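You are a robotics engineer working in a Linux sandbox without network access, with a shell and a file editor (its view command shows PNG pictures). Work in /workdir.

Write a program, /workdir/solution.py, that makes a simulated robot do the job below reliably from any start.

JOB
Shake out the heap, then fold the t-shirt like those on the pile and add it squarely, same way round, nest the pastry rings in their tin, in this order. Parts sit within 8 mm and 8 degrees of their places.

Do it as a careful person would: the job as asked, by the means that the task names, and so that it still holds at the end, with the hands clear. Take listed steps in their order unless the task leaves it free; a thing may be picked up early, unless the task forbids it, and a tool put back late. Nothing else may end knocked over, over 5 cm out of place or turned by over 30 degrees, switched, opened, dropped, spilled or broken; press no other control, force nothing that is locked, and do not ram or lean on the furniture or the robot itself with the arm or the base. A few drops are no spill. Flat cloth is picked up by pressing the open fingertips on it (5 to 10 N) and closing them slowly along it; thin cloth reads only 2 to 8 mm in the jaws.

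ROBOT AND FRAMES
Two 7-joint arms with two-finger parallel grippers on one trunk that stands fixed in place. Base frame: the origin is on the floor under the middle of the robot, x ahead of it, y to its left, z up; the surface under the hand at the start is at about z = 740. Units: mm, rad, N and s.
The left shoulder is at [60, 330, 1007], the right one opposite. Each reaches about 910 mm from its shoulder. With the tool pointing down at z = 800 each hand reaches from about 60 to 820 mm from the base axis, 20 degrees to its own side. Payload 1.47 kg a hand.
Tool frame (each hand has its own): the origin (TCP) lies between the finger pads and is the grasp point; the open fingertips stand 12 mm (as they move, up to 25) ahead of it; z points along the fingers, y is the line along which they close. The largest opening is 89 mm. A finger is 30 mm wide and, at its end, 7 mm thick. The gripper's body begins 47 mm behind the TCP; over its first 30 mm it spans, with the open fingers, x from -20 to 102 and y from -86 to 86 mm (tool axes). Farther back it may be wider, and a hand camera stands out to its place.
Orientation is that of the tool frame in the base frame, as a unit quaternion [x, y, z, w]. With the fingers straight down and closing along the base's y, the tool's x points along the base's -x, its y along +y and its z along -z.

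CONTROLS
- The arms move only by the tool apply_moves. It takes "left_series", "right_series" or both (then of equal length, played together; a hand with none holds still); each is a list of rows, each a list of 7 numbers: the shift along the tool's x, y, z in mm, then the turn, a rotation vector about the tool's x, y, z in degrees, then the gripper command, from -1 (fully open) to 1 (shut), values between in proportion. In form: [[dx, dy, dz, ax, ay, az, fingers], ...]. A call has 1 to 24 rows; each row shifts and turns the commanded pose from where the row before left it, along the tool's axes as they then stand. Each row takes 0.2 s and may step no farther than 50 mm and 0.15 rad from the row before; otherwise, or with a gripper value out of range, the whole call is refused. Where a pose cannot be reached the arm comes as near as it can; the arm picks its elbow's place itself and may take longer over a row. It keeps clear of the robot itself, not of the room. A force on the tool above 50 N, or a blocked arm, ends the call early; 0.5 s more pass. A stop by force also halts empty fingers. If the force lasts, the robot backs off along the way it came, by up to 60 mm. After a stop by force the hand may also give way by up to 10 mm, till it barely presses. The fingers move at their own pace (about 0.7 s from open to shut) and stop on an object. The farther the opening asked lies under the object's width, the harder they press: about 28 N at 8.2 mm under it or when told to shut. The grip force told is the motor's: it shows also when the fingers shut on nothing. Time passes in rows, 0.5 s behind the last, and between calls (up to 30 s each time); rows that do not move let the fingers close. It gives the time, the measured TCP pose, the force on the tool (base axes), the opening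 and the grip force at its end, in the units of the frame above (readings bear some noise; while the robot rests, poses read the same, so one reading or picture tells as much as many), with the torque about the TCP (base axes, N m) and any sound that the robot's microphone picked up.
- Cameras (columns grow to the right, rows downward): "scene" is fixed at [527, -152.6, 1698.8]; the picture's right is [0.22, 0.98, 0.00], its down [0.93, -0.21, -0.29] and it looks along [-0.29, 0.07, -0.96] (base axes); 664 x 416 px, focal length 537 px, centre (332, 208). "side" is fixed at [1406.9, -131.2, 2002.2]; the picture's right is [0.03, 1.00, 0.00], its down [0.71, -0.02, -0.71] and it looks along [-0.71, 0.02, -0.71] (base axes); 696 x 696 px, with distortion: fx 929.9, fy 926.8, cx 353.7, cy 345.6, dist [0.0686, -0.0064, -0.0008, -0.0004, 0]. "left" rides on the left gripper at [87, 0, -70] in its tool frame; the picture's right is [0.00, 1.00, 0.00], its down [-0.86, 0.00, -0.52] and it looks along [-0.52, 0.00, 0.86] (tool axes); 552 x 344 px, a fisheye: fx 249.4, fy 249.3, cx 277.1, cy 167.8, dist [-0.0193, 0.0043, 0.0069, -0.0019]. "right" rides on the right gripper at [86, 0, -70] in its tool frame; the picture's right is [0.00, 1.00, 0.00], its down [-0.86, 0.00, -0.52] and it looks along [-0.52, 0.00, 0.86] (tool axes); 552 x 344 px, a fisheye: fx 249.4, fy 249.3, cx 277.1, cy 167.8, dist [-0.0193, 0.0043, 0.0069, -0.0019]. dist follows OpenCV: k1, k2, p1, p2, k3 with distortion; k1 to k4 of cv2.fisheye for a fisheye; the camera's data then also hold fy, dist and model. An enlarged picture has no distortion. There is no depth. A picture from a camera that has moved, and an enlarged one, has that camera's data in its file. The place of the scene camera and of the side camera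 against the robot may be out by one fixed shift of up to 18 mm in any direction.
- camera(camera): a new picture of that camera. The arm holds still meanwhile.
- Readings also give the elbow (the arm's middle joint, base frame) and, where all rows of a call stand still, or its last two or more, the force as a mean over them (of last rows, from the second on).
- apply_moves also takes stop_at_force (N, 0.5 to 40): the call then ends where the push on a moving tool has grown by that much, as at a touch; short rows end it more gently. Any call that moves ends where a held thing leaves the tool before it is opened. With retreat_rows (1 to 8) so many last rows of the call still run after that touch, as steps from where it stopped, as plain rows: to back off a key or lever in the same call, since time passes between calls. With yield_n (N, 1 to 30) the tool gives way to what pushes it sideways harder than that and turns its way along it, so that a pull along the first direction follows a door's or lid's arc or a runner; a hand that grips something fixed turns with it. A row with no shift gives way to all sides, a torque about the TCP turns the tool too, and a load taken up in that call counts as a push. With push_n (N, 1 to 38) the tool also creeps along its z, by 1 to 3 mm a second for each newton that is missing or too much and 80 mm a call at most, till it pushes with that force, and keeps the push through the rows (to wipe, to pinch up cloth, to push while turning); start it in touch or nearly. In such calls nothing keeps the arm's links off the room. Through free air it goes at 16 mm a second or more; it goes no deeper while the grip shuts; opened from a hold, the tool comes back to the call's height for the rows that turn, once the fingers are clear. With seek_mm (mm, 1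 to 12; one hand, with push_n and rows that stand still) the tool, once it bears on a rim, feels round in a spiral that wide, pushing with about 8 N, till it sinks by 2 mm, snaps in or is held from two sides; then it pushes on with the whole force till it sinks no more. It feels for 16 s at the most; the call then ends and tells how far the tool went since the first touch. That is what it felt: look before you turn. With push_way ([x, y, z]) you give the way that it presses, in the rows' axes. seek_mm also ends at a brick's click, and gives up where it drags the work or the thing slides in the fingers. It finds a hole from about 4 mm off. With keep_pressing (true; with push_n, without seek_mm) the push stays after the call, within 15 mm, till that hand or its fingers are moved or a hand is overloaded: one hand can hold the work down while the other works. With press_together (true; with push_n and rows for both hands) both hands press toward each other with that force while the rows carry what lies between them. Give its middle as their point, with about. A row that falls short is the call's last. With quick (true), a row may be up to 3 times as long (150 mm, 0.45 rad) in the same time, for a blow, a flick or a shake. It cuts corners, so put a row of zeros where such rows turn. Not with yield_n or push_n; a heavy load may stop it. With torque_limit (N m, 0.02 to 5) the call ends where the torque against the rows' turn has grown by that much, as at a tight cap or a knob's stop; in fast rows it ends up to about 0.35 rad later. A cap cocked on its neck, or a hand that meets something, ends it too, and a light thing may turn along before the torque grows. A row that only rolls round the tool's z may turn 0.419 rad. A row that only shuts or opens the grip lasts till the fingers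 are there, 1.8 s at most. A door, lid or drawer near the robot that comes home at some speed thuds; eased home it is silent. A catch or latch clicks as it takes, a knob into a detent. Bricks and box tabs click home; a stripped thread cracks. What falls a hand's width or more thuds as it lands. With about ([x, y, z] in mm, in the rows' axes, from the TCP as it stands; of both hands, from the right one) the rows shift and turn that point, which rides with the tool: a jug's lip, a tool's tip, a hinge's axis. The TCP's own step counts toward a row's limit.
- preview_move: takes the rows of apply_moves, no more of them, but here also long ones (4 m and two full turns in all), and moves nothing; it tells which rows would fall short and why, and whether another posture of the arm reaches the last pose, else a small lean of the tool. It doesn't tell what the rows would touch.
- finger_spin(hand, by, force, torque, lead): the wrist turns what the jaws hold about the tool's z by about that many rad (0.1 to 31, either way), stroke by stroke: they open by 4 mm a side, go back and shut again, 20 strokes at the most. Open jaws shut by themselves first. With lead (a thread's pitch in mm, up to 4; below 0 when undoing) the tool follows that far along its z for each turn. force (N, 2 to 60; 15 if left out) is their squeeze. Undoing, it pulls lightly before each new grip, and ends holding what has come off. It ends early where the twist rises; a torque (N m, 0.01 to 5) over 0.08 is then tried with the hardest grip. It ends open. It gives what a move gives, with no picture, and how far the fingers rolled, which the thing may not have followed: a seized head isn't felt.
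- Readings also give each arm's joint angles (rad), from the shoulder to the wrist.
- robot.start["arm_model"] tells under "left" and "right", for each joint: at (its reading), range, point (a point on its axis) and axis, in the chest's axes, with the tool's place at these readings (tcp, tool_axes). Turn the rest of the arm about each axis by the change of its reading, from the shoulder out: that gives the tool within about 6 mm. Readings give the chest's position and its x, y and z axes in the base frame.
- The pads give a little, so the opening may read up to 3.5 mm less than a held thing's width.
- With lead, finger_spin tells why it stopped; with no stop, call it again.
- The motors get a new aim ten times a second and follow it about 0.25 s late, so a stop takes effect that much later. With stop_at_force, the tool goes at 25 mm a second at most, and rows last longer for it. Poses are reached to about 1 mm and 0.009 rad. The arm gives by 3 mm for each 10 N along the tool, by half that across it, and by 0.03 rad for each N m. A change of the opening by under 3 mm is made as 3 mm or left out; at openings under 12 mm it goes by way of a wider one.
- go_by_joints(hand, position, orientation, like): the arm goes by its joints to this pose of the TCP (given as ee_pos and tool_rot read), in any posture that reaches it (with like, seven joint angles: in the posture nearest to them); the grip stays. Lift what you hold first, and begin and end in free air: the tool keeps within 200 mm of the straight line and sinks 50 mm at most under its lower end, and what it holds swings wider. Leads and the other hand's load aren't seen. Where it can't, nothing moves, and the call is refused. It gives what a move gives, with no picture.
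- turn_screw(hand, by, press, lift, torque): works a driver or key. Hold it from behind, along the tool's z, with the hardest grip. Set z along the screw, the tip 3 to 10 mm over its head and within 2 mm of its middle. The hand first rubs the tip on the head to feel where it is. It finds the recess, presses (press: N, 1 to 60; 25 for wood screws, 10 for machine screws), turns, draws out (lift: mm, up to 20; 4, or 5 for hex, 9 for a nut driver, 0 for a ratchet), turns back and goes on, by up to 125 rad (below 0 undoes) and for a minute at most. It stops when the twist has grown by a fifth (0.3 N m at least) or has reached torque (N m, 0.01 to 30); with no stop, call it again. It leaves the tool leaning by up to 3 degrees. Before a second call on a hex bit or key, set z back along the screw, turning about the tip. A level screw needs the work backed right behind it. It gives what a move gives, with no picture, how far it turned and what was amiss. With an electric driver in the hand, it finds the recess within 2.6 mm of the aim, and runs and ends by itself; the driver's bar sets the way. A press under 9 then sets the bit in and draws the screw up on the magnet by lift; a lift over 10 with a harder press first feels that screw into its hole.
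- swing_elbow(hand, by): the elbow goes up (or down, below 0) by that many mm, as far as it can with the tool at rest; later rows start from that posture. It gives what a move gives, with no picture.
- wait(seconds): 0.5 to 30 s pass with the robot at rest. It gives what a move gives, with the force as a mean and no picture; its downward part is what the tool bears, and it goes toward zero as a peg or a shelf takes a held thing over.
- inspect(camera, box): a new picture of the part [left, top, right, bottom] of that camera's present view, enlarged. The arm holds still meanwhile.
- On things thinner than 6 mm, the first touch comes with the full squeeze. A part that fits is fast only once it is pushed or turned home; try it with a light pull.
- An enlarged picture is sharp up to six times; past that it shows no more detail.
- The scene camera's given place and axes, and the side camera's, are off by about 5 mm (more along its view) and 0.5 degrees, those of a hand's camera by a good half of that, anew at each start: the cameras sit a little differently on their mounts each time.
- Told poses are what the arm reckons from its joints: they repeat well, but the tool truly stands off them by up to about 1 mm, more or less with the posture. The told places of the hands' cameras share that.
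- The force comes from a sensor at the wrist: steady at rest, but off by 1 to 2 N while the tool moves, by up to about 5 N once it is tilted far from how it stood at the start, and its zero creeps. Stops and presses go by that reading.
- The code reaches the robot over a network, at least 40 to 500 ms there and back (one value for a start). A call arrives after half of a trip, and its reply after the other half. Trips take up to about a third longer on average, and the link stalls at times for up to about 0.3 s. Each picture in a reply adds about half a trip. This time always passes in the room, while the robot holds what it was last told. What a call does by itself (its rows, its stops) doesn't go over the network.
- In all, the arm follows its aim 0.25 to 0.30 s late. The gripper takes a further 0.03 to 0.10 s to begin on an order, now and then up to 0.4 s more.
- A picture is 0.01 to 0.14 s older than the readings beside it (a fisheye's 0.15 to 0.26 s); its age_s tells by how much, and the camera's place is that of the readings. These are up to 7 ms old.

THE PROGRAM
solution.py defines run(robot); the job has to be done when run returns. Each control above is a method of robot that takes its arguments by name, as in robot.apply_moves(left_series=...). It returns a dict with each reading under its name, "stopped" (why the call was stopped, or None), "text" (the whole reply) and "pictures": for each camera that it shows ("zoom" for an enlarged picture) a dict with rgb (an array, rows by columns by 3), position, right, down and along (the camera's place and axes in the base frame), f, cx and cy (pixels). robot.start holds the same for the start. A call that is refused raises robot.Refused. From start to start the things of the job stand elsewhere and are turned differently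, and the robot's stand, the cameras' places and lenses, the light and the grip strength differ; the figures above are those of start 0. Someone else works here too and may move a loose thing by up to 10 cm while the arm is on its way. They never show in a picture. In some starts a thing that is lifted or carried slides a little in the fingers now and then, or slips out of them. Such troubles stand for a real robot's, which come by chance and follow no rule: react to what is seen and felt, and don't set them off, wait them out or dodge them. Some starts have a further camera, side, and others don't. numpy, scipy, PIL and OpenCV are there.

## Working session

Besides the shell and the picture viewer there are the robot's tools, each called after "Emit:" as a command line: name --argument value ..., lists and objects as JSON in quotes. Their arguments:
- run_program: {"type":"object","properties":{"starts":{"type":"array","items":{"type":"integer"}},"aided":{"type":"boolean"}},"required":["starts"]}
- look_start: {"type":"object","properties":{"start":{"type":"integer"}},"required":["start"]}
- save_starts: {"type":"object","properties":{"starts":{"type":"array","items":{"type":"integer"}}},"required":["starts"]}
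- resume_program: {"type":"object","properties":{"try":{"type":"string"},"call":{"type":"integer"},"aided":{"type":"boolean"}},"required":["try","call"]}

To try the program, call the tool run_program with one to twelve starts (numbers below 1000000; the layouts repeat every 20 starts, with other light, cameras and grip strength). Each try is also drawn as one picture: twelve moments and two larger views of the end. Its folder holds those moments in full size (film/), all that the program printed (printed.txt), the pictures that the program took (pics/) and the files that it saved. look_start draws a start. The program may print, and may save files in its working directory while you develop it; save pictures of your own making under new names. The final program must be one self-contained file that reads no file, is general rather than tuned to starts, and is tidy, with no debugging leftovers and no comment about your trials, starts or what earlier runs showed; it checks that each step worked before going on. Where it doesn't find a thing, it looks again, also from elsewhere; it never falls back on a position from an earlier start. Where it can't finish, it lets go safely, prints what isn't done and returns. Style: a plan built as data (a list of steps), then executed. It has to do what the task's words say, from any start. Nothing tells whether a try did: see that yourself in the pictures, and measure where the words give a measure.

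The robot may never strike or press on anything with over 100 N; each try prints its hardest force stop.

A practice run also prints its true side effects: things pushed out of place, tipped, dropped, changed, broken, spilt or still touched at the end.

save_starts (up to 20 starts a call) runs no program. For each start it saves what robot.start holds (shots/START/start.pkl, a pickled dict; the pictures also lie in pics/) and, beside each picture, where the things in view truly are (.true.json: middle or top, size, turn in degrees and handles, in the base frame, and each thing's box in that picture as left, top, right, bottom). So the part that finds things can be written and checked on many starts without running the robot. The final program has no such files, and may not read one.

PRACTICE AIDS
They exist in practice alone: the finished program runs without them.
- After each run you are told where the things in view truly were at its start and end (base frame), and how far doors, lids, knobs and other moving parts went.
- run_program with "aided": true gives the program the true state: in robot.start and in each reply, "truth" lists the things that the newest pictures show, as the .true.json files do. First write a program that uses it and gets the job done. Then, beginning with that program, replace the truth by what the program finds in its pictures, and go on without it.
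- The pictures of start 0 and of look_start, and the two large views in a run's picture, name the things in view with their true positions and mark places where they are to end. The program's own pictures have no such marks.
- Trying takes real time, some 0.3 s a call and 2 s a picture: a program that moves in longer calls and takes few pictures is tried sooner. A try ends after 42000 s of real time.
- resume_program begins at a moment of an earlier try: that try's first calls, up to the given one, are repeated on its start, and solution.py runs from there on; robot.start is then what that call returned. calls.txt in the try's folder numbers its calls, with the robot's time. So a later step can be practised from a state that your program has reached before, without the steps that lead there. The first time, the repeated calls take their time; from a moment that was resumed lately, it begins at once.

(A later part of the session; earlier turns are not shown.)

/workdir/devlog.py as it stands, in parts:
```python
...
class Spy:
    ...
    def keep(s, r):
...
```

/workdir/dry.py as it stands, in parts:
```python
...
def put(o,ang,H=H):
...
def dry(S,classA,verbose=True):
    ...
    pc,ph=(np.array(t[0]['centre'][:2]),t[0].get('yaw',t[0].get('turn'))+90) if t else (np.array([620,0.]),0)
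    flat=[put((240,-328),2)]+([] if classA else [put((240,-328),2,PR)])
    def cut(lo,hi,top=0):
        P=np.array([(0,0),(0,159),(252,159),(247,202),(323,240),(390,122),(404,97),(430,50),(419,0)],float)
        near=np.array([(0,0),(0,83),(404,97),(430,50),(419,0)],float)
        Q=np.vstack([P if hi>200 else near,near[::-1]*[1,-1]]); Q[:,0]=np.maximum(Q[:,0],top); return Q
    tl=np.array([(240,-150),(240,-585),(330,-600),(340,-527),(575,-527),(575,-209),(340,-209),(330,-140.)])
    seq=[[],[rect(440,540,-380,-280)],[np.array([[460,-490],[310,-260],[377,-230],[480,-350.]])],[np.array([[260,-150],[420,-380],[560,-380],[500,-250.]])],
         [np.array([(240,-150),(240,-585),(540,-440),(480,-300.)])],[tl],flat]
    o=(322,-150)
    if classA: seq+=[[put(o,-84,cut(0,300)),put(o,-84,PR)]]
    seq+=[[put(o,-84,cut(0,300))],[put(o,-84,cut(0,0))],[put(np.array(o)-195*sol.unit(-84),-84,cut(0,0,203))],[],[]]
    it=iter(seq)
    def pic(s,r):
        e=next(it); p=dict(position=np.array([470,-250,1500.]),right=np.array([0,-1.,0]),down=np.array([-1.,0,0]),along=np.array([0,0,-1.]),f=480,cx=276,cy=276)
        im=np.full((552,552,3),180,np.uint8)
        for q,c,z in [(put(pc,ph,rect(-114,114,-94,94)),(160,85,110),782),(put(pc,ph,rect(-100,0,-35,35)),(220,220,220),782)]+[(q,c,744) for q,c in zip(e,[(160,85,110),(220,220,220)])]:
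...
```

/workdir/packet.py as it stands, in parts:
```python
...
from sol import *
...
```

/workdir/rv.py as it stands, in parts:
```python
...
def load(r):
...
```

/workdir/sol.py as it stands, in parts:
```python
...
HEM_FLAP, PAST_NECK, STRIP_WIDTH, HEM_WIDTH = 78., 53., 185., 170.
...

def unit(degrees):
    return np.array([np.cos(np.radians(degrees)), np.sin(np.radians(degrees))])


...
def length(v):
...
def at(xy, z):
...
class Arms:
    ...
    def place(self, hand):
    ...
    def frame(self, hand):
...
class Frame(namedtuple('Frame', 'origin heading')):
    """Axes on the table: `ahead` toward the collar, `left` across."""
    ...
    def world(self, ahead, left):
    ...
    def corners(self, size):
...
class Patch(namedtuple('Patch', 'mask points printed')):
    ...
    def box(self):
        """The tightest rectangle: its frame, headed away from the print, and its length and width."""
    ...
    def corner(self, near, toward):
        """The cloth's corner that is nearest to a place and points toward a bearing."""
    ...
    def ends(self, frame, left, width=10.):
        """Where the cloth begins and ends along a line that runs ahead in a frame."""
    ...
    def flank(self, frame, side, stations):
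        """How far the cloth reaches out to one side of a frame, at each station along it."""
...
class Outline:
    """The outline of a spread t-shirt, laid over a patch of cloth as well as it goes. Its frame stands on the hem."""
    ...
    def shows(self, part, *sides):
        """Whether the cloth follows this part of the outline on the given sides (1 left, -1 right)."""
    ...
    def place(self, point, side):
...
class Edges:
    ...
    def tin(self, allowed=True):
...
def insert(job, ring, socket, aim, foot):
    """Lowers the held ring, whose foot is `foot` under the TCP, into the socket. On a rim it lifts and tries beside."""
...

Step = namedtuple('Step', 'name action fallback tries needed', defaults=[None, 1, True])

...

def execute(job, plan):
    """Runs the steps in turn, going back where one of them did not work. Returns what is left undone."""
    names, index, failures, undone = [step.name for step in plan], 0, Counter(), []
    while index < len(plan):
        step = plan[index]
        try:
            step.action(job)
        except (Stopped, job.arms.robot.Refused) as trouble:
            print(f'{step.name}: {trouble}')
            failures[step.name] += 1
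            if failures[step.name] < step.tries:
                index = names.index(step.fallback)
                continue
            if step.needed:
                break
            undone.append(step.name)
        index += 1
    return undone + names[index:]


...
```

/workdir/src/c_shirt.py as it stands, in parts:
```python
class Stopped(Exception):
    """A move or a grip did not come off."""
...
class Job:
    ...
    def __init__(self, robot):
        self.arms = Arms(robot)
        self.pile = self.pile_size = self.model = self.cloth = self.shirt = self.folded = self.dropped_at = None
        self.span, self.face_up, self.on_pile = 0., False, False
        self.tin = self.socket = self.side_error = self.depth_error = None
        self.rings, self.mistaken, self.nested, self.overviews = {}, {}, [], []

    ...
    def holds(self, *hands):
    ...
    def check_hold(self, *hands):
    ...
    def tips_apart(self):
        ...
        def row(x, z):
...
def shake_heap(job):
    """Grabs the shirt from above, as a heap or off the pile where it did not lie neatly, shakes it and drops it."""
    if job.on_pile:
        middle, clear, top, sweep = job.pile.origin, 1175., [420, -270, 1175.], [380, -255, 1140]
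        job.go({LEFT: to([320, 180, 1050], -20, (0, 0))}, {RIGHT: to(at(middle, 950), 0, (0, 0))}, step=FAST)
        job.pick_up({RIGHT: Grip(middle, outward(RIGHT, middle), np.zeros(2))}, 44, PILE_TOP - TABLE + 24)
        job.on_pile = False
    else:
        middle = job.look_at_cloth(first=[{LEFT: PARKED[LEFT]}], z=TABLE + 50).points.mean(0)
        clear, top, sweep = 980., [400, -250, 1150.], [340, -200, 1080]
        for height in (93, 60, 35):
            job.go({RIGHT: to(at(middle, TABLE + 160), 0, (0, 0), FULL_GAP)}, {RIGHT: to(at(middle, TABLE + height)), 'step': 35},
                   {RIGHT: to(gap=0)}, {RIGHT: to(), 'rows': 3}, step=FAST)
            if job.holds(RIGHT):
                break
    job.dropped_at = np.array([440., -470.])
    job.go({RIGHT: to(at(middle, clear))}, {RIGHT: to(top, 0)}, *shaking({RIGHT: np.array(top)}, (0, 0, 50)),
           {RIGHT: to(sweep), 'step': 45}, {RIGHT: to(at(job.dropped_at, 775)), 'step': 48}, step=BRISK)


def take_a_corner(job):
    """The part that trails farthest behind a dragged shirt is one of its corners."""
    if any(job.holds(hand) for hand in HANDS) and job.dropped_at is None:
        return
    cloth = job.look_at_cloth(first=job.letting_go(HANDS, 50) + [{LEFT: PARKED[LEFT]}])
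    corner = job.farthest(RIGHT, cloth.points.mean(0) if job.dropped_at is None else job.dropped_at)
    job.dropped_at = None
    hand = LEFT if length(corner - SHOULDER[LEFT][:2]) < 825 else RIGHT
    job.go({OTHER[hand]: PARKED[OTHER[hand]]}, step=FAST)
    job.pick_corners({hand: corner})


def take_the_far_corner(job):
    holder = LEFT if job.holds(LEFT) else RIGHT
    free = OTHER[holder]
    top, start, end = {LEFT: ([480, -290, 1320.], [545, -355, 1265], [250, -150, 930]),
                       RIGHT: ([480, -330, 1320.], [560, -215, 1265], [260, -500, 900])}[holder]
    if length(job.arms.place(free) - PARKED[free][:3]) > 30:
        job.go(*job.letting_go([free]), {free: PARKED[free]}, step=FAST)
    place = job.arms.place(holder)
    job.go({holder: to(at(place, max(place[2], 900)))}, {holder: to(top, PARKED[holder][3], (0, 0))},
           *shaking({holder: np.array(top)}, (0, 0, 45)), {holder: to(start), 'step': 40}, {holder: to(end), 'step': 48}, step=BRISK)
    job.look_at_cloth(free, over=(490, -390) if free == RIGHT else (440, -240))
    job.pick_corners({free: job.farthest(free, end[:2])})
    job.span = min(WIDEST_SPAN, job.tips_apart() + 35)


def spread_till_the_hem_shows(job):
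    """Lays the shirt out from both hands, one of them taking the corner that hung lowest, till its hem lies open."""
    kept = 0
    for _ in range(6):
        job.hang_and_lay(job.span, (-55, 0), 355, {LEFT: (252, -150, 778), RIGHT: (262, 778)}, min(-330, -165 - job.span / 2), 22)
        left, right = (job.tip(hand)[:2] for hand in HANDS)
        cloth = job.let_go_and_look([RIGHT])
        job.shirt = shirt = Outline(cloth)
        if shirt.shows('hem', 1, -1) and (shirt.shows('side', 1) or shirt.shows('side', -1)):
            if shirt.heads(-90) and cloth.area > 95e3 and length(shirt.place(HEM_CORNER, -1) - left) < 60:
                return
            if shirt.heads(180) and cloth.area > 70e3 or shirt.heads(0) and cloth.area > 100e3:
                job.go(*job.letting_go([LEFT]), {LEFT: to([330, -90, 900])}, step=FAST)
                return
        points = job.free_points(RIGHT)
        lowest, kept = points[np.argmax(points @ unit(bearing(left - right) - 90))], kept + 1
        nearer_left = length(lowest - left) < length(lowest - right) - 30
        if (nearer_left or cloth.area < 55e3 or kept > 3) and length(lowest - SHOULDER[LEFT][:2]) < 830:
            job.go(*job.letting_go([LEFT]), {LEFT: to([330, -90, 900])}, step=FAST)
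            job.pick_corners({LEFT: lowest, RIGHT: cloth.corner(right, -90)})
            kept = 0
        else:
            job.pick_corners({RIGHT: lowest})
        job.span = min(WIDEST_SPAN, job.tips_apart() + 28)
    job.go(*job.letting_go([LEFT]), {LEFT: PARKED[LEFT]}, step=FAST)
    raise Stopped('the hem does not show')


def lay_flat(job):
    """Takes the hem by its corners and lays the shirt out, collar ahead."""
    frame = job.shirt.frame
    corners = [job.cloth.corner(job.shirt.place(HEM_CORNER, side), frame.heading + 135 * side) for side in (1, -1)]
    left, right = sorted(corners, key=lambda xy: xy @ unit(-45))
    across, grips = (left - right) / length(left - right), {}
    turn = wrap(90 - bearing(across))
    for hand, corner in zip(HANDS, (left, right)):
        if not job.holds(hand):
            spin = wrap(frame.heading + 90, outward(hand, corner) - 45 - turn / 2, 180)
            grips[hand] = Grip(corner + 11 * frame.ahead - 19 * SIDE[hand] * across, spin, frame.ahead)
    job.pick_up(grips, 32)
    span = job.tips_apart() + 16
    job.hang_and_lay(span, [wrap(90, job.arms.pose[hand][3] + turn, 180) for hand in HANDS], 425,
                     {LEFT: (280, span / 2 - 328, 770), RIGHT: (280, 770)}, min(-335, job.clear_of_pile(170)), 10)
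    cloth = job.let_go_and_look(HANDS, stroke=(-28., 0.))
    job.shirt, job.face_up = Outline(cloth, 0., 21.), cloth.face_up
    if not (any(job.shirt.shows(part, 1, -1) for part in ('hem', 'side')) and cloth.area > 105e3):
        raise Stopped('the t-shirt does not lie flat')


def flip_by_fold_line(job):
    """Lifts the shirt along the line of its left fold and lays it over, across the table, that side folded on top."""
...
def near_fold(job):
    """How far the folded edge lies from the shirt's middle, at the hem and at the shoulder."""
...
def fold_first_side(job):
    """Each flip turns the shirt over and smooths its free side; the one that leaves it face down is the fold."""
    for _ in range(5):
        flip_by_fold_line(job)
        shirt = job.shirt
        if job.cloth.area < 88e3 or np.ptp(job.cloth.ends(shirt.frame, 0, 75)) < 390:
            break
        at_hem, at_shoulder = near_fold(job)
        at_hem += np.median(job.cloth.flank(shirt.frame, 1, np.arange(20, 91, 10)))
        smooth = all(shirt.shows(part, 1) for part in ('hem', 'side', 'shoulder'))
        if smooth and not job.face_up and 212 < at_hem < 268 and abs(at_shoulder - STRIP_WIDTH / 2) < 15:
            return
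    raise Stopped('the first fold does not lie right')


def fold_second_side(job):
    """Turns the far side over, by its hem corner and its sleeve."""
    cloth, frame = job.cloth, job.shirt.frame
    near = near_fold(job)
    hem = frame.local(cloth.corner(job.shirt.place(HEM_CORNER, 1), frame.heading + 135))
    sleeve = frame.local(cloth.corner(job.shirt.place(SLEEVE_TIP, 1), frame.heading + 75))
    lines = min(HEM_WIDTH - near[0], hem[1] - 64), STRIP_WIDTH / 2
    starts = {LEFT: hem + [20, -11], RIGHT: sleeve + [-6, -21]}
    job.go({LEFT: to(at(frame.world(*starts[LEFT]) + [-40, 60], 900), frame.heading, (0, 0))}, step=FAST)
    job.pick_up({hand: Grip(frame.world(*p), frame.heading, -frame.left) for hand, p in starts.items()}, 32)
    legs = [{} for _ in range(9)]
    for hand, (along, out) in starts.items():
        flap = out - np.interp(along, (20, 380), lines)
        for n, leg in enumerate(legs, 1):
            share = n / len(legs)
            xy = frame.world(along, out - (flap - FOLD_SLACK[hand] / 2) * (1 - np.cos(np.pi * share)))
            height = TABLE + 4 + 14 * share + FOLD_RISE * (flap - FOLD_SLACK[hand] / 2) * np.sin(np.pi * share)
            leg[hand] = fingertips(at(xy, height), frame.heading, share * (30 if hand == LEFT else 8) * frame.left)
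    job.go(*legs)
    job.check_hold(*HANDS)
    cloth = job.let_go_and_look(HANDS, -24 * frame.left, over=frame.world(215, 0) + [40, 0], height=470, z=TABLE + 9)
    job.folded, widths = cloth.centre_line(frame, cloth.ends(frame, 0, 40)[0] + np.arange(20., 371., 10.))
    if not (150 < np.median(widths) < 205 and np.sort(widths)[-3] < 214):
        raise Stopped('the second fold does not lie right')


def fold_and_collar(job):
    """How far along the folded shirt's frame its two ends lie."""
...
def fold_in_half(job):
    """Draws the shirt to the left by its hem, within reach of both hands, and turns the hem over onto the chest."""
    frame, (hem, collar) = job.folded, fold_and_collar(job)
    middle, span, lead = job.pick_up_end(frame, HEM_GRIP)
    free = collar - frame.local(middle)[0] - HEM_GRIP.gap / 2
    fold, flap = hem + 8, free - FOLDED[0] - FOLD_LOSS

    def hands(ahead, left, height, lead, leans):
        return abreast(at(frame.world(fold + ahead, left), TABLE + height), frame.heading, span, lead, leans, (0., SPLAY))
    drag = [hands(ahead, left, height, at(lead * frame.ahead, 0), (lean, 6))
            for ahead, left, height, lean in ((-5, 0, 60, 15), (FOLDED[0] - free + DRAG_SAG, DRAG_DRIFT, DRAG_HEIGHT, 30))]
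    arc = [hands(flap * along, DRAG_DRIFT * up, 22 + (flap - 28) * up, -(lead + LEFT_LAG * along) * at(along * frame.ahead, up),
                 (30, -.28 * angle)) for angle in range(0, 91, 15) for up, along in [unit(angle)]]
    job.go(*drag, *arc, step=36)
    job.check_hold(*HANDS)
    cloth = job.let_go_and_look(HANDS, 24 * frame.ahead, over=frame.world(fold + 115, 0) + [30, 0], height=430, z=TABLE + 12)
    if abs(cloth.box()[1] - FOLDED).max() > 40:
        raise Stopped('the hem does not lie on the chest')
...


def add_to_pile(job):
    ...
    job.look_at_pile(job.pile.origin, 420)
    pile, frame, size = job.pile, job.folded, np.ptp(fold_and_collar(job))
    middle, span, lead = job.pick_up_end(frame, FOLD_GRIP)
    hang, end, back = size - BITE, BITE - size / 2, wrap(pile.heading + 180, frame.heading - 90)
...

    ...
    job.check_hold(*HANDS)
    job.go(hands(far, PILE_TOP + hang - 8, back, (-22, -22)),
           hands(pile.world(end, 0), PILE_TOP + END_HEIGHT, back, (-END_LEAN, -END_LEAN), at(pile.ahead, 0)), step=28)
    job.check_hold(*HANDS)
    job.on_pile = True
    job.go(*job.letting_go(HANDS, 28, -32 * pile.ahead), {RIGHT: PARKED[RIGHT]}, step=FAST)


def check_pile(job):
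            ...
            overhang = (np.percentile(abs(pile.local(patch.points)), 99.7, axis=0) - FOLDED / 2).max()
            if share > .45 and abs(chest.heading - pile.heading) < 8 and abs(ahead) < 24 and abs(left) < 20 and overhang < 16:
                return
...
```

```bash
cd /workdir; rm -rf src_018; cp -r src src_018; python3 - <<'E'
def sub(s,old,new,n=1):
    assert s.count(old)>=1,(old,)
    assert n==0 or s.count(old)==n,(old,s.count(old))
    return s.replace(old,new)
a=open('src/a_motion.py').read()
old=a[:a.index("def unit(degrees):")]
new='''"""Shakes out a t-shirt, folds it like those on the pile and adds it to them, then nests the pastry rings in their tin.

The job is a list of steps (build_plan) that execute runs in turn. Lengths are in mm and angles in degrees, in the base frame.
"""
from collections import Counter, namedtuple
from functools import partial

import cv2
import numpy as np
from scipy import ndimage
from scipy.optimize import least_squares
from scipy.signal import fftconvolve
from scipy.spatial.transform import Rotation

# The robot. TIP is how far the tips of the shut fingers stand ahead of the TCP; a pace is in mm a row.
LEFT, RIGHT = HANDS = ('left', 'right')
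OTHER = {LEFT: RIGHT, RIGHT: LEFT}
SIDE = {LEFT: 1, RIGHT: -1}
SHOULDER = {hand: np.array([60., 330. * SIDE[hand], 1007.]) for hand in HANDS}
CAMERA_ON_TOOL = np.array([86.5, 0., -70.])
FULL_GAP, TIP = 88.7, 24.
FAST, BRISK = 125., 80.
UP = np.array([0., 0., 1.])
POINTING_DOWN = Rotation.from_euler('x', 180, degrees=True)

# The table, the free part of it on which the shirt is folded, and the pile.
TABLE, PILE_TOP = 740., 782.
AREA_X, AREA_Y = (222., 720.), (-580., -115.)
FOLDED = np.array([229., 189.])

# One half of the spread shirt, as (from the hem, from the middle line), and the stretches of its outline.
HALF_SHIRT = np.array([(0, 0), (0, 159), (252, 159), (247, 202), (323, 240), (390, 122), (430, 50), (419, 0)], float)
SHIRT_PARTS = {'hem': (0, 1), 'side': (1, 2), 'sleeve': (2, 5), 'shoulder': (5, 7)}
HEM_CORNER, SLEEVE_TIP, NECK_CORNER = HALF_SHIRT[[1, 4, 6]]

# Spreading it: the widest span of the hands, and the pinch at a corner.
WIDEST_SPAN, CORNER_INSET, CORNER_GAP = 435., 10., 30.

# The side folds: where they run at the hem and at the shoulders, and the arc over which the second flap goes.
HEM_FLAP, HEM_WIDTH, PAST_NECK, NEAR_SHOULDER, FAR_SHOULDER = 73., 177., 58., 98., 89.
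FOLD_GAP, FOLD_RISE, FOLD_SLACK = 36., .75, {LEFT: 20., RIGHT: 42.}

# Holding the folded shirt by one end, with the wrists splayed to keep the hands apart.
EdgeGrip = namedtuple('EdgeGrip', 'inset gap lean')
HEM_GRIP, FOLD_GRIP = EdgeGrip(12., 36., 6.), EdgeGrip(8., 40., 22.)
SPLAY, CARRY_SPLAYS, CLOSEST_SPAN = 24., (14., 14.), 140.

# The fold in half: allowances for the cloth's sag and drift, for the length that the fold takes up, and for the uneven grips.
DRAG_HEIGHT, DRAG_SAG, DRAG_DRIFT, FOLD_LOSS, LEFT_LAG = 160., 76., 10., 15., 12.

# Laying it on the pile: the cloth in the jaws, how far the collar slides back, how the hands end, and the aim (ahead, left, turn).
BITE, OVERSHOOT, END_LEAN, END_HEIGHT, SQUARING, AIM = 29., 22., 10., 16., .7, (6., -3., -2.)

# The tin and the rings, largest first.
Rim = namedtuple('Rim', 'diameter wall top')
TIN, TIN_FLOOR = Rim(68.7, 3.35, TABLE + 22), TABLE + 4
RING_HEIGHT, RING_GRIP = 32., 8.
RINGS = [Rim(diameter, 1.3, TABLE + RING_HEIGHT) for diameter in (58., 48.5, 39., 29.5, 20.)]
NEST_TOP = TIN_FLOOR + RING_HEIGHT


'''
a=sub(a,old,new); open('src/a_motion.py','w').write(a)

s=open('src/c_shirt.py').read()
s=sub(s,'dropped_at','away_from',0)
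s=sub(s,"""            if job.holds(RIGHT):
                break
    job.away_from = np.array([440., -470.])
""","""            if job.holds(RIGHT):
                break
        else:
            raise Stopped('the fingers closed on nothing')
    job.away_from = np.array([440., -470.])
""")
s=sub(s,'''    """The part that trails farthest behind a dragged shirt is one of its corners."""''','''    """Takes the part of the shirt that lies farthest from where it was last held, which is one of its corners."""''')
s=sub(s,'''def take_the_far_corner(job):
''','''def take_the_far_corner(job):
    """Hangs the shirt from the hand that holds it and draws it over the table; the free hand takes the end that trails."""
''')
s=sub(s,"nearer_left = length(lowest - left) < length(lowest - right) - 30","nearer_left = length(lowest - left) < length(lowest - right) + 10")
s=sub(s,"""        job.span = min(WIDEST_SPAN, job.tips_apart() + 28)
    job.go""","""        job.span = min(WIDEST_SPAN, job.tips_apart() + 28)
        if kept > 3:
            break
    job.go""")
s=sub(s,'''def lay_flat(job):
    """Takes the hem''','''def lay_by_hem(job):
    """Takes the hem''')
s=sub(s,"""    if not (any(job.shirt.shows(part, 1, -1) for part in ('hem', 'side')) and cloth.area > 105e3):
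        raise Stopped('the t-shirt does not lie flat')
""",'''

def lay_flat(job):
    """A shirt that lies short or narrow has creases at its hem, and is laid out once more."""
    for allowance in (8, 14, 20):
        lay_by_hem(job)
        cloth, shirt = job.cloth, job.shirt
        if cloth.area < 110e3 or not any(shirt.shows('hem', side) for side in (1, -1)):
            break
        half_width = np.median(np.mean([cloth.flank(shirt.frame, side, (20, 40, 60)) for side in (1, -1)], 0))
        if half_width > HEM_CORNER[1] - 5 - allowance / 3 and np.ptp(cloth.ends(shirt.frame, 0, 75)) > NECK_CORNER[0] - allowance:
            return
    job.away_from = job.shirt.place(HEM_CORNER, 1)
    raise Stopped('the t-shirt does not lie flat')
''')
old=s[s.index("    for _ in range(5):\n        flip_by_fold_line"):s.index("def fold_second_side")]
new='''    for flips in range(1, 5):
        flip_by_fold_line(job)
        shirt = job.shirt
        if job.cloth.area < 88e3 or np.ptp(job.cloth.ends(shirt.frame, 0, 75)) < 390:
            break
        if not job.face_up:
            at_hem, at_shoulder = near_fold(job)
            at_hem += np.median(job.cloth.flank(shirt.frame, 1, np.arange(20, 91, 10)))
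            smooth = all(shirt.shows(part, 1) for part in ('hem', 'side', 'shoulder'))
            if smooth and abs(at_hem + HEM_FLAP - 2 * HEM_CORNER[1]) < 28 and abs(at_shoulder - NEAR_SHOULDER) < 15:
                return
            if flips > 2:
                break
    job.away_from = job.shirt.place(HEM_CORNER, -1)
    raise Stopped('the first fold does not lie right')


'''
s=sub(s,old,new)
s=sub(s,"hem[1] - 64), STRIP_WIDTH / 2","hem[1] - 64), FAR_SHOULDER")
s=sub(s,"if abs(cloth.box()[1] - FOLDED).max() > 40:","if abs(cloth.box()[1] - FOLDED).max() > 32:")
s=sub(s,"    pile, frame, size = job.pile, job.folded, np.ptp(fold_and_collar(job))\n","    pile, frame, size = Frame(job.pile.world(*AIM[:2]), job.pile.heading + AIM[2]), job.folded, np.ptp(fold_and_collar(job))\n")
s=sub(s,"""at(pile.ahead, 0)), step=28)
    job.check_hold(*HANDS)
""","""at(pile.ahead, 0)), step=28)
""")
s=sub(s,"abs(ahead) < 24 and abs(left) < 20","abs(ahead - 8) < 24 and abs(left) < 23")
open('src/c_shirt.py','w').write(s)

z=open('src/z_plan.py').read()
old=z[z.index("Step = namedtuple"):z.index("def execute")]
new='''Step = namedtuple('Step', 'name action fallback tries until needed', defaults=[np.inf, True])


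def build_plan():
    """Each step names the one to go back to if it does not work, how often and till what time it may be tried again,
    and whether the later steps need it."""
    find, shake, again, look = 'find the pile', 'shake out the heap', 'take a corner', 'find the tin and the rings'
    shirt_step = partial(Step, until=950.)
    return [Step(find, survey, find, 2),
            shirt_step(shake, shake_heap, shake, 3),
            shirt_step(again, take_a_corner, again, 6),
            shirt_step('take the far corner', take_the_far_corner, again, 6),
            shirt_step('spread the t-shirt', spread_till_the_hem_shows, again, 8),
            shirt_step('lay it flat', lay_flat, again, 5),
            shirt_step('fold its first side', fold_first_side, again, 5),
            shirt_step('fold its second side', fold_second_side, again, 4),
            shirt_step('fold it in half', fold_in_half, again, 4),
            shirt_step('add it to the pile', add_to_pile, again, 4),
            shirt_step('have it lie squarely', check_pile, shake, 3, needed=False),
            Step(look, find_rings, look, 2),
            Step('gauge the camera', gauge_camera, look, 3),
            *(Step(f'nest the {ring.diameter:.0f} mm ring', partial(nest_ring, ring), look, 8) for ring in RINGS)]


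'''
z=sub(z,old,new)
z=sub(z,"if failures[step.name] < step.tries:","if failures[step.name] < step.tries and job.arms.read['time'] < step.until:")
open('src/z_plan.py','w').write(z)
E
./build.sh; grep -n "FINGER\b\|STRIP_WIDTH" sol.py
cat > /tmp/replay.py <<'E'
import sys; sys.path.insert(0,'/workdir'); sys.path.insert(0,'/tmp')
import rv,glob,os,numpy as np
from sol import *
from lfstat import cloth
class J: pass
for d in sorted(glob.glob('runs/01[78]_start*')):
    r=os.path.basename(d)
    if not os.path.exists(d+'/keep.pkl'): continue
    K=rv.load(r); out=[]
    for i,k in enumerate(K):
        if abs(k[1]['position'][2]-1250)>120 or k[1]['position'][1]>-200: continue
        if k[0]=='fold_first_side':
            j=J(); j.cloth=cloth(k)[1]; j.shirt=Outline(j.cloth,-86.,15.); h,s=near_fold(j); f=np.median(j.cloth.flank(j.shirt.frame,1,np.arange(20,91,10)))
            out.append(f"{i} hem {h:.0f}+{f:.0f} sh {s:.0f} {'U' if j.cloth.face_up else 'D'}{''.join(str(int(j.shirt.shows(p,1))) for p in ('hem','side','shoulder'))}")
        if k[0]=='fold_in_half':
            out.append(f"{i} box {cloth(k,752)[1].box()[1].round()}")
        if k[0]=='lay_flat':
            c=cloth(k)[1]; o=Outline(c,0.,21.); out.append(f"{i} flat {np.median(np.mean([c.flank(o.frame, side, (20, 40, 60)) for side in (1, -1)], 0)):.0f} {np.ptp(c.ends(o.frame,0,75)):.0f} {int(o.shows('hem',1))}{int(o.shows('hem',-1))}")
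    if out: print(r[-2:],' | '.join(out))
E
python3 /tmp/replay.py
```

```text
52 9 flat 159 430 11 | 10 hem 69+158 sh 124 U111 | 11 hem 72+158 sh 92 D111 | 14 box [227. 196.]
54 9 flat 159 438 11 | 10 hem 82+158 sh 93 D111 | 11 hem 75+158 sh 83 D111 | 16 box [237. 199.]
55 8 flat 156 433 11 | 9 hem 76+157 sh 101 D111 | 14 box [229. 207.]
56 10 flat 154 433 11 | 15 flat 158 441 11 | 16 hem 107+117 sh 87 D001
57 9 flat 157 443 11 | 10 hem 76+158 sh 92 U111 | 11 hem 72+156 sh 85 D111 | 16 box [229. 186.]
58 6 flat 157 433 11 | 7 hem 63+154 sh 90 D111 | 12 box [225. 192.]
62 5 flat 157 445 00 | 6 hem 80+159 sh 98 U111 | 7 hem 70+158 sh 88 D111 | 12 box [221. 183.] | 25 flat 144 430 01
63 6 flat 159 440 11 | 7 hem 68+157 sh 104 D111 | 12 box [228. 200.]
64 5 flat 157 440 11 | 6 hem 73+157 sh 100 U111 | 7 hem 80+146 sh 88 D111 | 12 box [233. 190.]
65 13 flat 156 434 11 | 14 hem 68+157 sh 101 D111 | 19 box [232. 197.]
66 6 flat 152 416 11 | 7 hem 51+145 sh 115 D110 | 8 hem 89+161 sh 91 D111 | 9 hem 71+144 sh 85 D011 | 10 hem 169+131 sh 121 D000 | 11 hem 12+164 sh 100 D011 | 16 flat 156 409 11 | 17 hem 84+160 sh 101 U110
67 6 flat 154 428 11 | 7 hem 63+147 sh 96 D111 | 8 hem 66+157 sh 96 D111 | 9 hem 71+153 sh 83 D111 | 14 box [222. 169.]
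68 6 flat 152 413 11 | 7 hem 158+61 sh 160 D000 | 8 hem 79+126 sh 120 U001 | 9 hem 71+149 sh 78 D111 | 14 box [225. 178.]
```

```bash
cd /workdir; python3 - <<'E'
def sub(s,old,new):
    assert s.count(old)==1,(old,s.count(old)); return s.replace(old,new)
s=open('src/c_shirt.py').read()
old=s[s.index("    for allowance in (8, 14, 20):"):s.index("    job.away_from = job.shirt.place(HEM_CORNER, 1)")]
new='''    for allowance in (8, 14, 20):
        lay_by_hem(job)
        cloth, shirt = job.cloth, job.shirt
        shown = max(sum(shirt.shows(part, side) for side in (1, -1)) for part in ('hem', 'side'))
        if cloth.area < 110e3 or not shown:
            break
        width = np.median(sum(cloth.flank(shirt.frame, side, (20, 40, 60)) for side in (1, -1)))
        if shown == 2 and width > 2 * HEM_CORNER[1] - 7 - allowance and np.ptp(cloth.ends(shirt.frame, 0, 75)) > NECK_CORNER[0] - allowance:
            return
'''
s=sub(s,old,new)
s=sub(s,"abs(at_shoulder - NEAR_SHOULDER) < 15","abs(at_shoulder - NEAR_SHOULDER) < 17")
open('src/c_shirt.py','w').write(s)
a=open('src/a_motion.py').read()
a=sub(a,"= 73., 177., 58., 98., 89.","= 70., 176., 58., 96., 89.")
open('src/a_motion.py','w').write(a)
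d=open('dry.py').read()
d=d.replace("[tl],flat]","[tl],*([[put((250,-328),2,H*[.95,1])]] if S%2 else []),flat]").replace("(0,83),(404,97)","(0,83),(404,97)")
open('dry.py','w').write(d)
E
./build.sh; python3 dry.py 5 0 v | sed -n 28,52p | cut -c1-170; for s in 0 7 12 13 18; do python3 dry.py $s $((s%2)) | grep -v -e J6 | awk '{ if ($0 ~ /clear/) {n=split($0,a,"\\(\\("); printf "%s:%s ", $2, a[n]} else print }' | cut -c1-900; done
```

```text
   28 apply_moves 11 [252, -150, 778] [396, -350, 1203] [3, 89]  61
   29 inspect 0 [252, -150, 778] [396, -350, 1203] [3, 89]  62
   30 apply_moves 7 [330, -90, 900] [396, -350, 1203] [32, 89]  64
   31 apply_moves 7 [565, -223, 775] [563, -507, 772] [32, 32]  66
   32 apply_moves 13 [565, -225, 775] [563, -508, 772] [3, 3] push 69
   33 apply_moves 17 [737, -211, 1185] [737, -505, 1185] [3, 3]  74
   34 apply_moves 15 [280, -181, 770] [280, -482, 770] [3, 3]  77
   35 apply_moves 15 [330, 20, 1050] [396, -350, 1203] [32, 89]  81
   36 inspect 0 [330, 20, 1050] [396, -350, 1203] [32, 89]  82
   37 apply_moves 6 [258, -189, 772] [268, -467, 772] [32, 32]  84
   38 apply_moves 13 [258, -190, 772] [268, -468, 772] [3, 3] push 87
   39 apply_moves 17 [737, -211, 1185] [737, -506, 1185] [3, 3]  91
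   40 apply_moves 15 [280, -181, 770] [280, -482, 770] [3, 3]  95
   41 apply_moves 15 [330, 20, 1050] [396, -350, 1203] [32, 89]  99
   42 inspect 0 [330, 20, 1050] [396, -350, 1203] [32, 89]  99
   43 apply_moves 4 [259, -128, 850] [610, -206, 900] [32, 89]  101
  call 44 clear [24, 30, 37] ((24, 'wrist', 'upper'), 1)
   44 apply_moves 3 [259, -238, 772] [610, -206, 772] [36, 36]  102
  call 45 clear [37, 37, 37, 37, 37, 37, 37, 37, 37, 37, 37, 37, 37] ((37, 'wrist', 'upper'), 1)
   45 apply_moves 13 [260, -238, 772] [611, -206, 772] [3, 3] push 106
  call 46 clear [20, 4, 21, 55, 98, 113, 141, 160, 160, 161, 168, 181, 189, 172, 189, 172, 181, 188, 195, 201] ((4, 'wrist', 'fore'), 2)
   46 apply_moves 20 [627, -196, 1095] [627, -557, 1095] [3, 3]  111
   47 apply_moves 11 [260, -176, 772] [274, -534, 772] [3, 3]  114
   48 apply_moves 14 [330, 20, 1050] [366, -360, 1163] [32, 89]  117
   49 inspect 0 [330, 20, 1050] [366, -360, 1163] [32, 89]  118
38:24, 'wrist', 'upper'), 1) 39:37, 'wrist', 'upper'), 1) 40:5, 'wrist', 'fore'), 2) 54:44, 'cam', 'wrist'), 5) 55:9, 'wrist', 'fore'), 1) 56:23, 'cam', 'links'), 9) 57:25, 'cam', 'links'), 1) 66:37, 'cam', 'wrist'), 5) 67:22, 'cam', 'body'), 2) 68:20, 'cam', 'links'), 11) 69:24, 'cam', 'links'), 1) 70:30, 'cam', 'flange'), 5) 71:30, 'cam', 'flange'), 3) 72:32, 'cam', 'flange'), 1) 0 [] 168.79999999999998 74 Frame(origin=array([ 323.97480872, -149.21427235]), heading=np.float64(-83.74140726131702))
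44:24, 'wrist', 'upper'), 1) 45:37, 'wrist', 'upper'), 1) 46:5, 'wrist', 'fore'), 2) 67:44, 'cam', 'wrist'), 5) 68:9, 'wrist', 'fore'), 1) 69:23, 'cam', 'links'), 9) 70:25, 'cam', 'links'), 1) 79:37, 'cam', 'wrist'), 5) 80:22, 'cam', 'body'), 2) 81:20, 'cam', 'links'), 11) 82:24, 'cam', 'links'), 1) 83:30, 'cam', 'body'), 5)   call 84 reach right 0 2.64 (array([ 676., -136.,  975.]), array([ 0.32,  0.3 ,  0.  ,  1.79, -0.13,  0.62,  2.44]))
84:30, 'cam', 'flange'), 1)   call 85 reach right 0 2.64 (array([ 378., -373., 1044.]), array([-0.18, -0.58, -0.01,  2.35,  0.07,  1.33,  0.48]))
85:32, 'cam', 'flange'), 1) 7 [] 203.40000000000003 87 Frame(origin=array([ 323.97480872, -149.21427235]), heading=np.float64(-83.74140726131702))
38:24, 'wrist', 'upper'), 1) 39:37, 'wrist', 'upper'), 1) 40:5, 'wrist', 'fore'), 2) 54:44, 'cam', 'wrist'), 5) 55:9, 'wrist', 'fore'), 1) 56:23, 'cam', 'links'), 9) 57:25, 'cam', 'links'), 1) 66:37, 'cam', 'wrist'), 5) 67:22, 'cam', 'body'), 2) 68:20, 'cam', 'links'), 11) 69:24, 'cam', 'links'), 1) 70:30, 'cam', 'body'), 6) 71:30, 'cam', 'body'), 1) 72:32, 'cam', 'flange'), 1) 12 [] 168.99999999999997 74 Frame(origin=array([ 323.97480872, -149.21427235]), heading=np.float64(-83.74140726131702))
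44:24, 'wrist', 'upper'), 1) 45:37, 'wrist', 'upper'), 1) 46:5, 'wrist', 'fore'), 2) 67:44, 'cam', 'wrist'), 5) 68:9, 'wrist', 'fore'), 1) 69:23, 'cam', 'links'), 9) 70:25, 'cam', 'links'), 1) 79:37, 'cam', 'wrist'), 5) 80:22, 'cam', 'body'), 2) 81:20, 'cam', 'links'), 11) 82:24, 'cam', 'links'), 1) 83:30, 'cam', 'flange'), 1) 84:30, 'cam', 'flange'), 2) 85:32, 'cam', 'flange'), 1) 13 [] 203.00000000000003 87 Frame(origin=array([ 323.97480872, -149.21427235]), heading=np.float64(-83.74140726131702))
38:24, 'wrist', 'upper'), 1) 39:37, 'wrist', 'upper'), 1) 40:5, 'wrist', 'fore'), 2) 54:44, 'cam', 'wrist'), 5) 55:9, 'wrist', 'fore'), 1) 56:23, 'cam', 'links'), 9) 57:25, 'cam', 'links'), 1) 66:37, 'cam', 'wrist'), 5) 67:22, 'cam', 'body'), 2) 68:20, 'cam', 'links'), 11) 69:24, 'cam', 'links'), 1) 70:30, 'cam', 'flange'), 4) 71:30, 'cam', 'flange'), 1) 72:32, 'cam', 'flange'), 1) 18 [] 168.0 74 Frame(origin=array([ 323.97480872, -149.21427235]), heading=np.float64(-83.74140726131702))
```

```bash
cd /workdir; for d in runs/01[278]_start*; do awk '/^STEP/{f=($2=="shake_heap")} f&&/^ +right/{for(i=1;i<=NF;i++) if($i=="open") printf "%s ", $(i+1)} END{printf "| "}' $d/log.txt 2>/dev/null; done; echo; python3 spread.py viz/redo.png 4 400 018_start62:21,22 018_start64:21,22 018_start67:23 018_start63:2,3 018_start68:2
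```

```text
88.8 5.5 5.5 | 88.8 4.8 5.2 | 88.7 4.8 5.1 | 88.9 5.9 6.2 | 88.8 5.2 5.2 | 88.9 6.0 6.0 | 88.8 4.9 4.9 | 88.8 5.6 5.1 | 88.8 4.8 5.3 | 89.0 5.1 5.1 | 88.9 7.3 5.2 | 88.8 4.8 4.8 | 88.8 5.2 5.2 | 88.7 5.5 5.5 | | | | 88.8 5.6 5.2 88.8 44.5 2.3 2.3 2.3 | 88.8 6.4 6.9 | 88.7 5.4 5.4 88.7 44.5 6.1 3.7 3.7 | 88.8 5.7 5.7 | 88.8 4.9 4.9 | 88.8 4.8 4.8 88.5 44.4 4.8 2.4 2.4 | 89.0 6.1 6.1 | 
```

View /workdir/viz/redo.png

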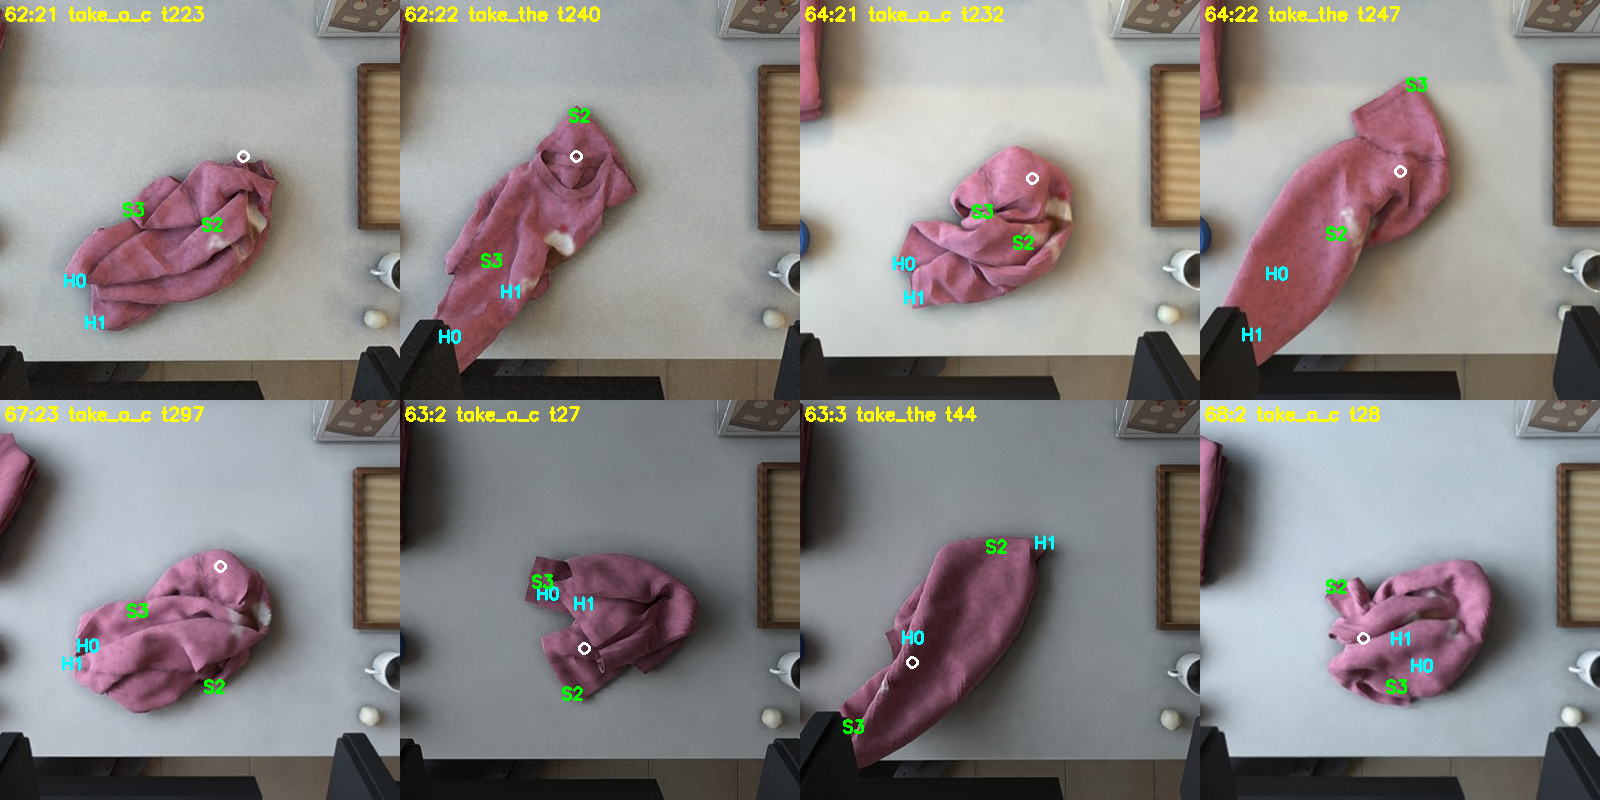

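```bash
cd /workdir; cp sol.py solution.py; rm -rf src_019; cp -r src src_019; python3 -m pyflakes solution.py 2>/dev/null; head -c 600 runs/018_start63/calls.txt; ls runs/018_start63 runs/018_start63/pics | head -20
```

```text
1 4.0 s go_by_joints
2 7.7 s go_by_joints
3 8.6 s apply_moves
4 8.8 s inspect
5 10.3 s apply_moves
6 10.6 s inspect
7 18.1 s apply_moves
8 23.3 s apply_moves
9 26.7 s apply_moves
10 26.9 s inspect
11 29.0 s apply_moves
12 31.2 s apply_moves
13 34.6 s apply_moves
14 40.8 s apply_moves
15 42.6 s apply_moves
16 44.5 s apply_moves
17 44.8 s inspect
18 47.7 s apply_moves
19 51.1 s apply_moves
20 56.3 s apply_moves
21 59.3 s apply_moves
22 62.7 s apply_moves
23 62.9 s inspect
24 65.3 s apply_moves
25 68.7 s apply_moves
26 73.7 s apply_moves
27 77.5 s apply_moves
28 81.0 s apply_moves
29 81.2 s insperuns/018_start63:
calls.txt
film
film.png
keep.pkl
log.txt
pics
printed.txt
solution.py

runs/018_start63/pics:
000_left.json
000_left.png
000_right.json
000_right.png
000_scene.json
000_scene.png
000_side.json
000_side.png
005_zoom.json
```

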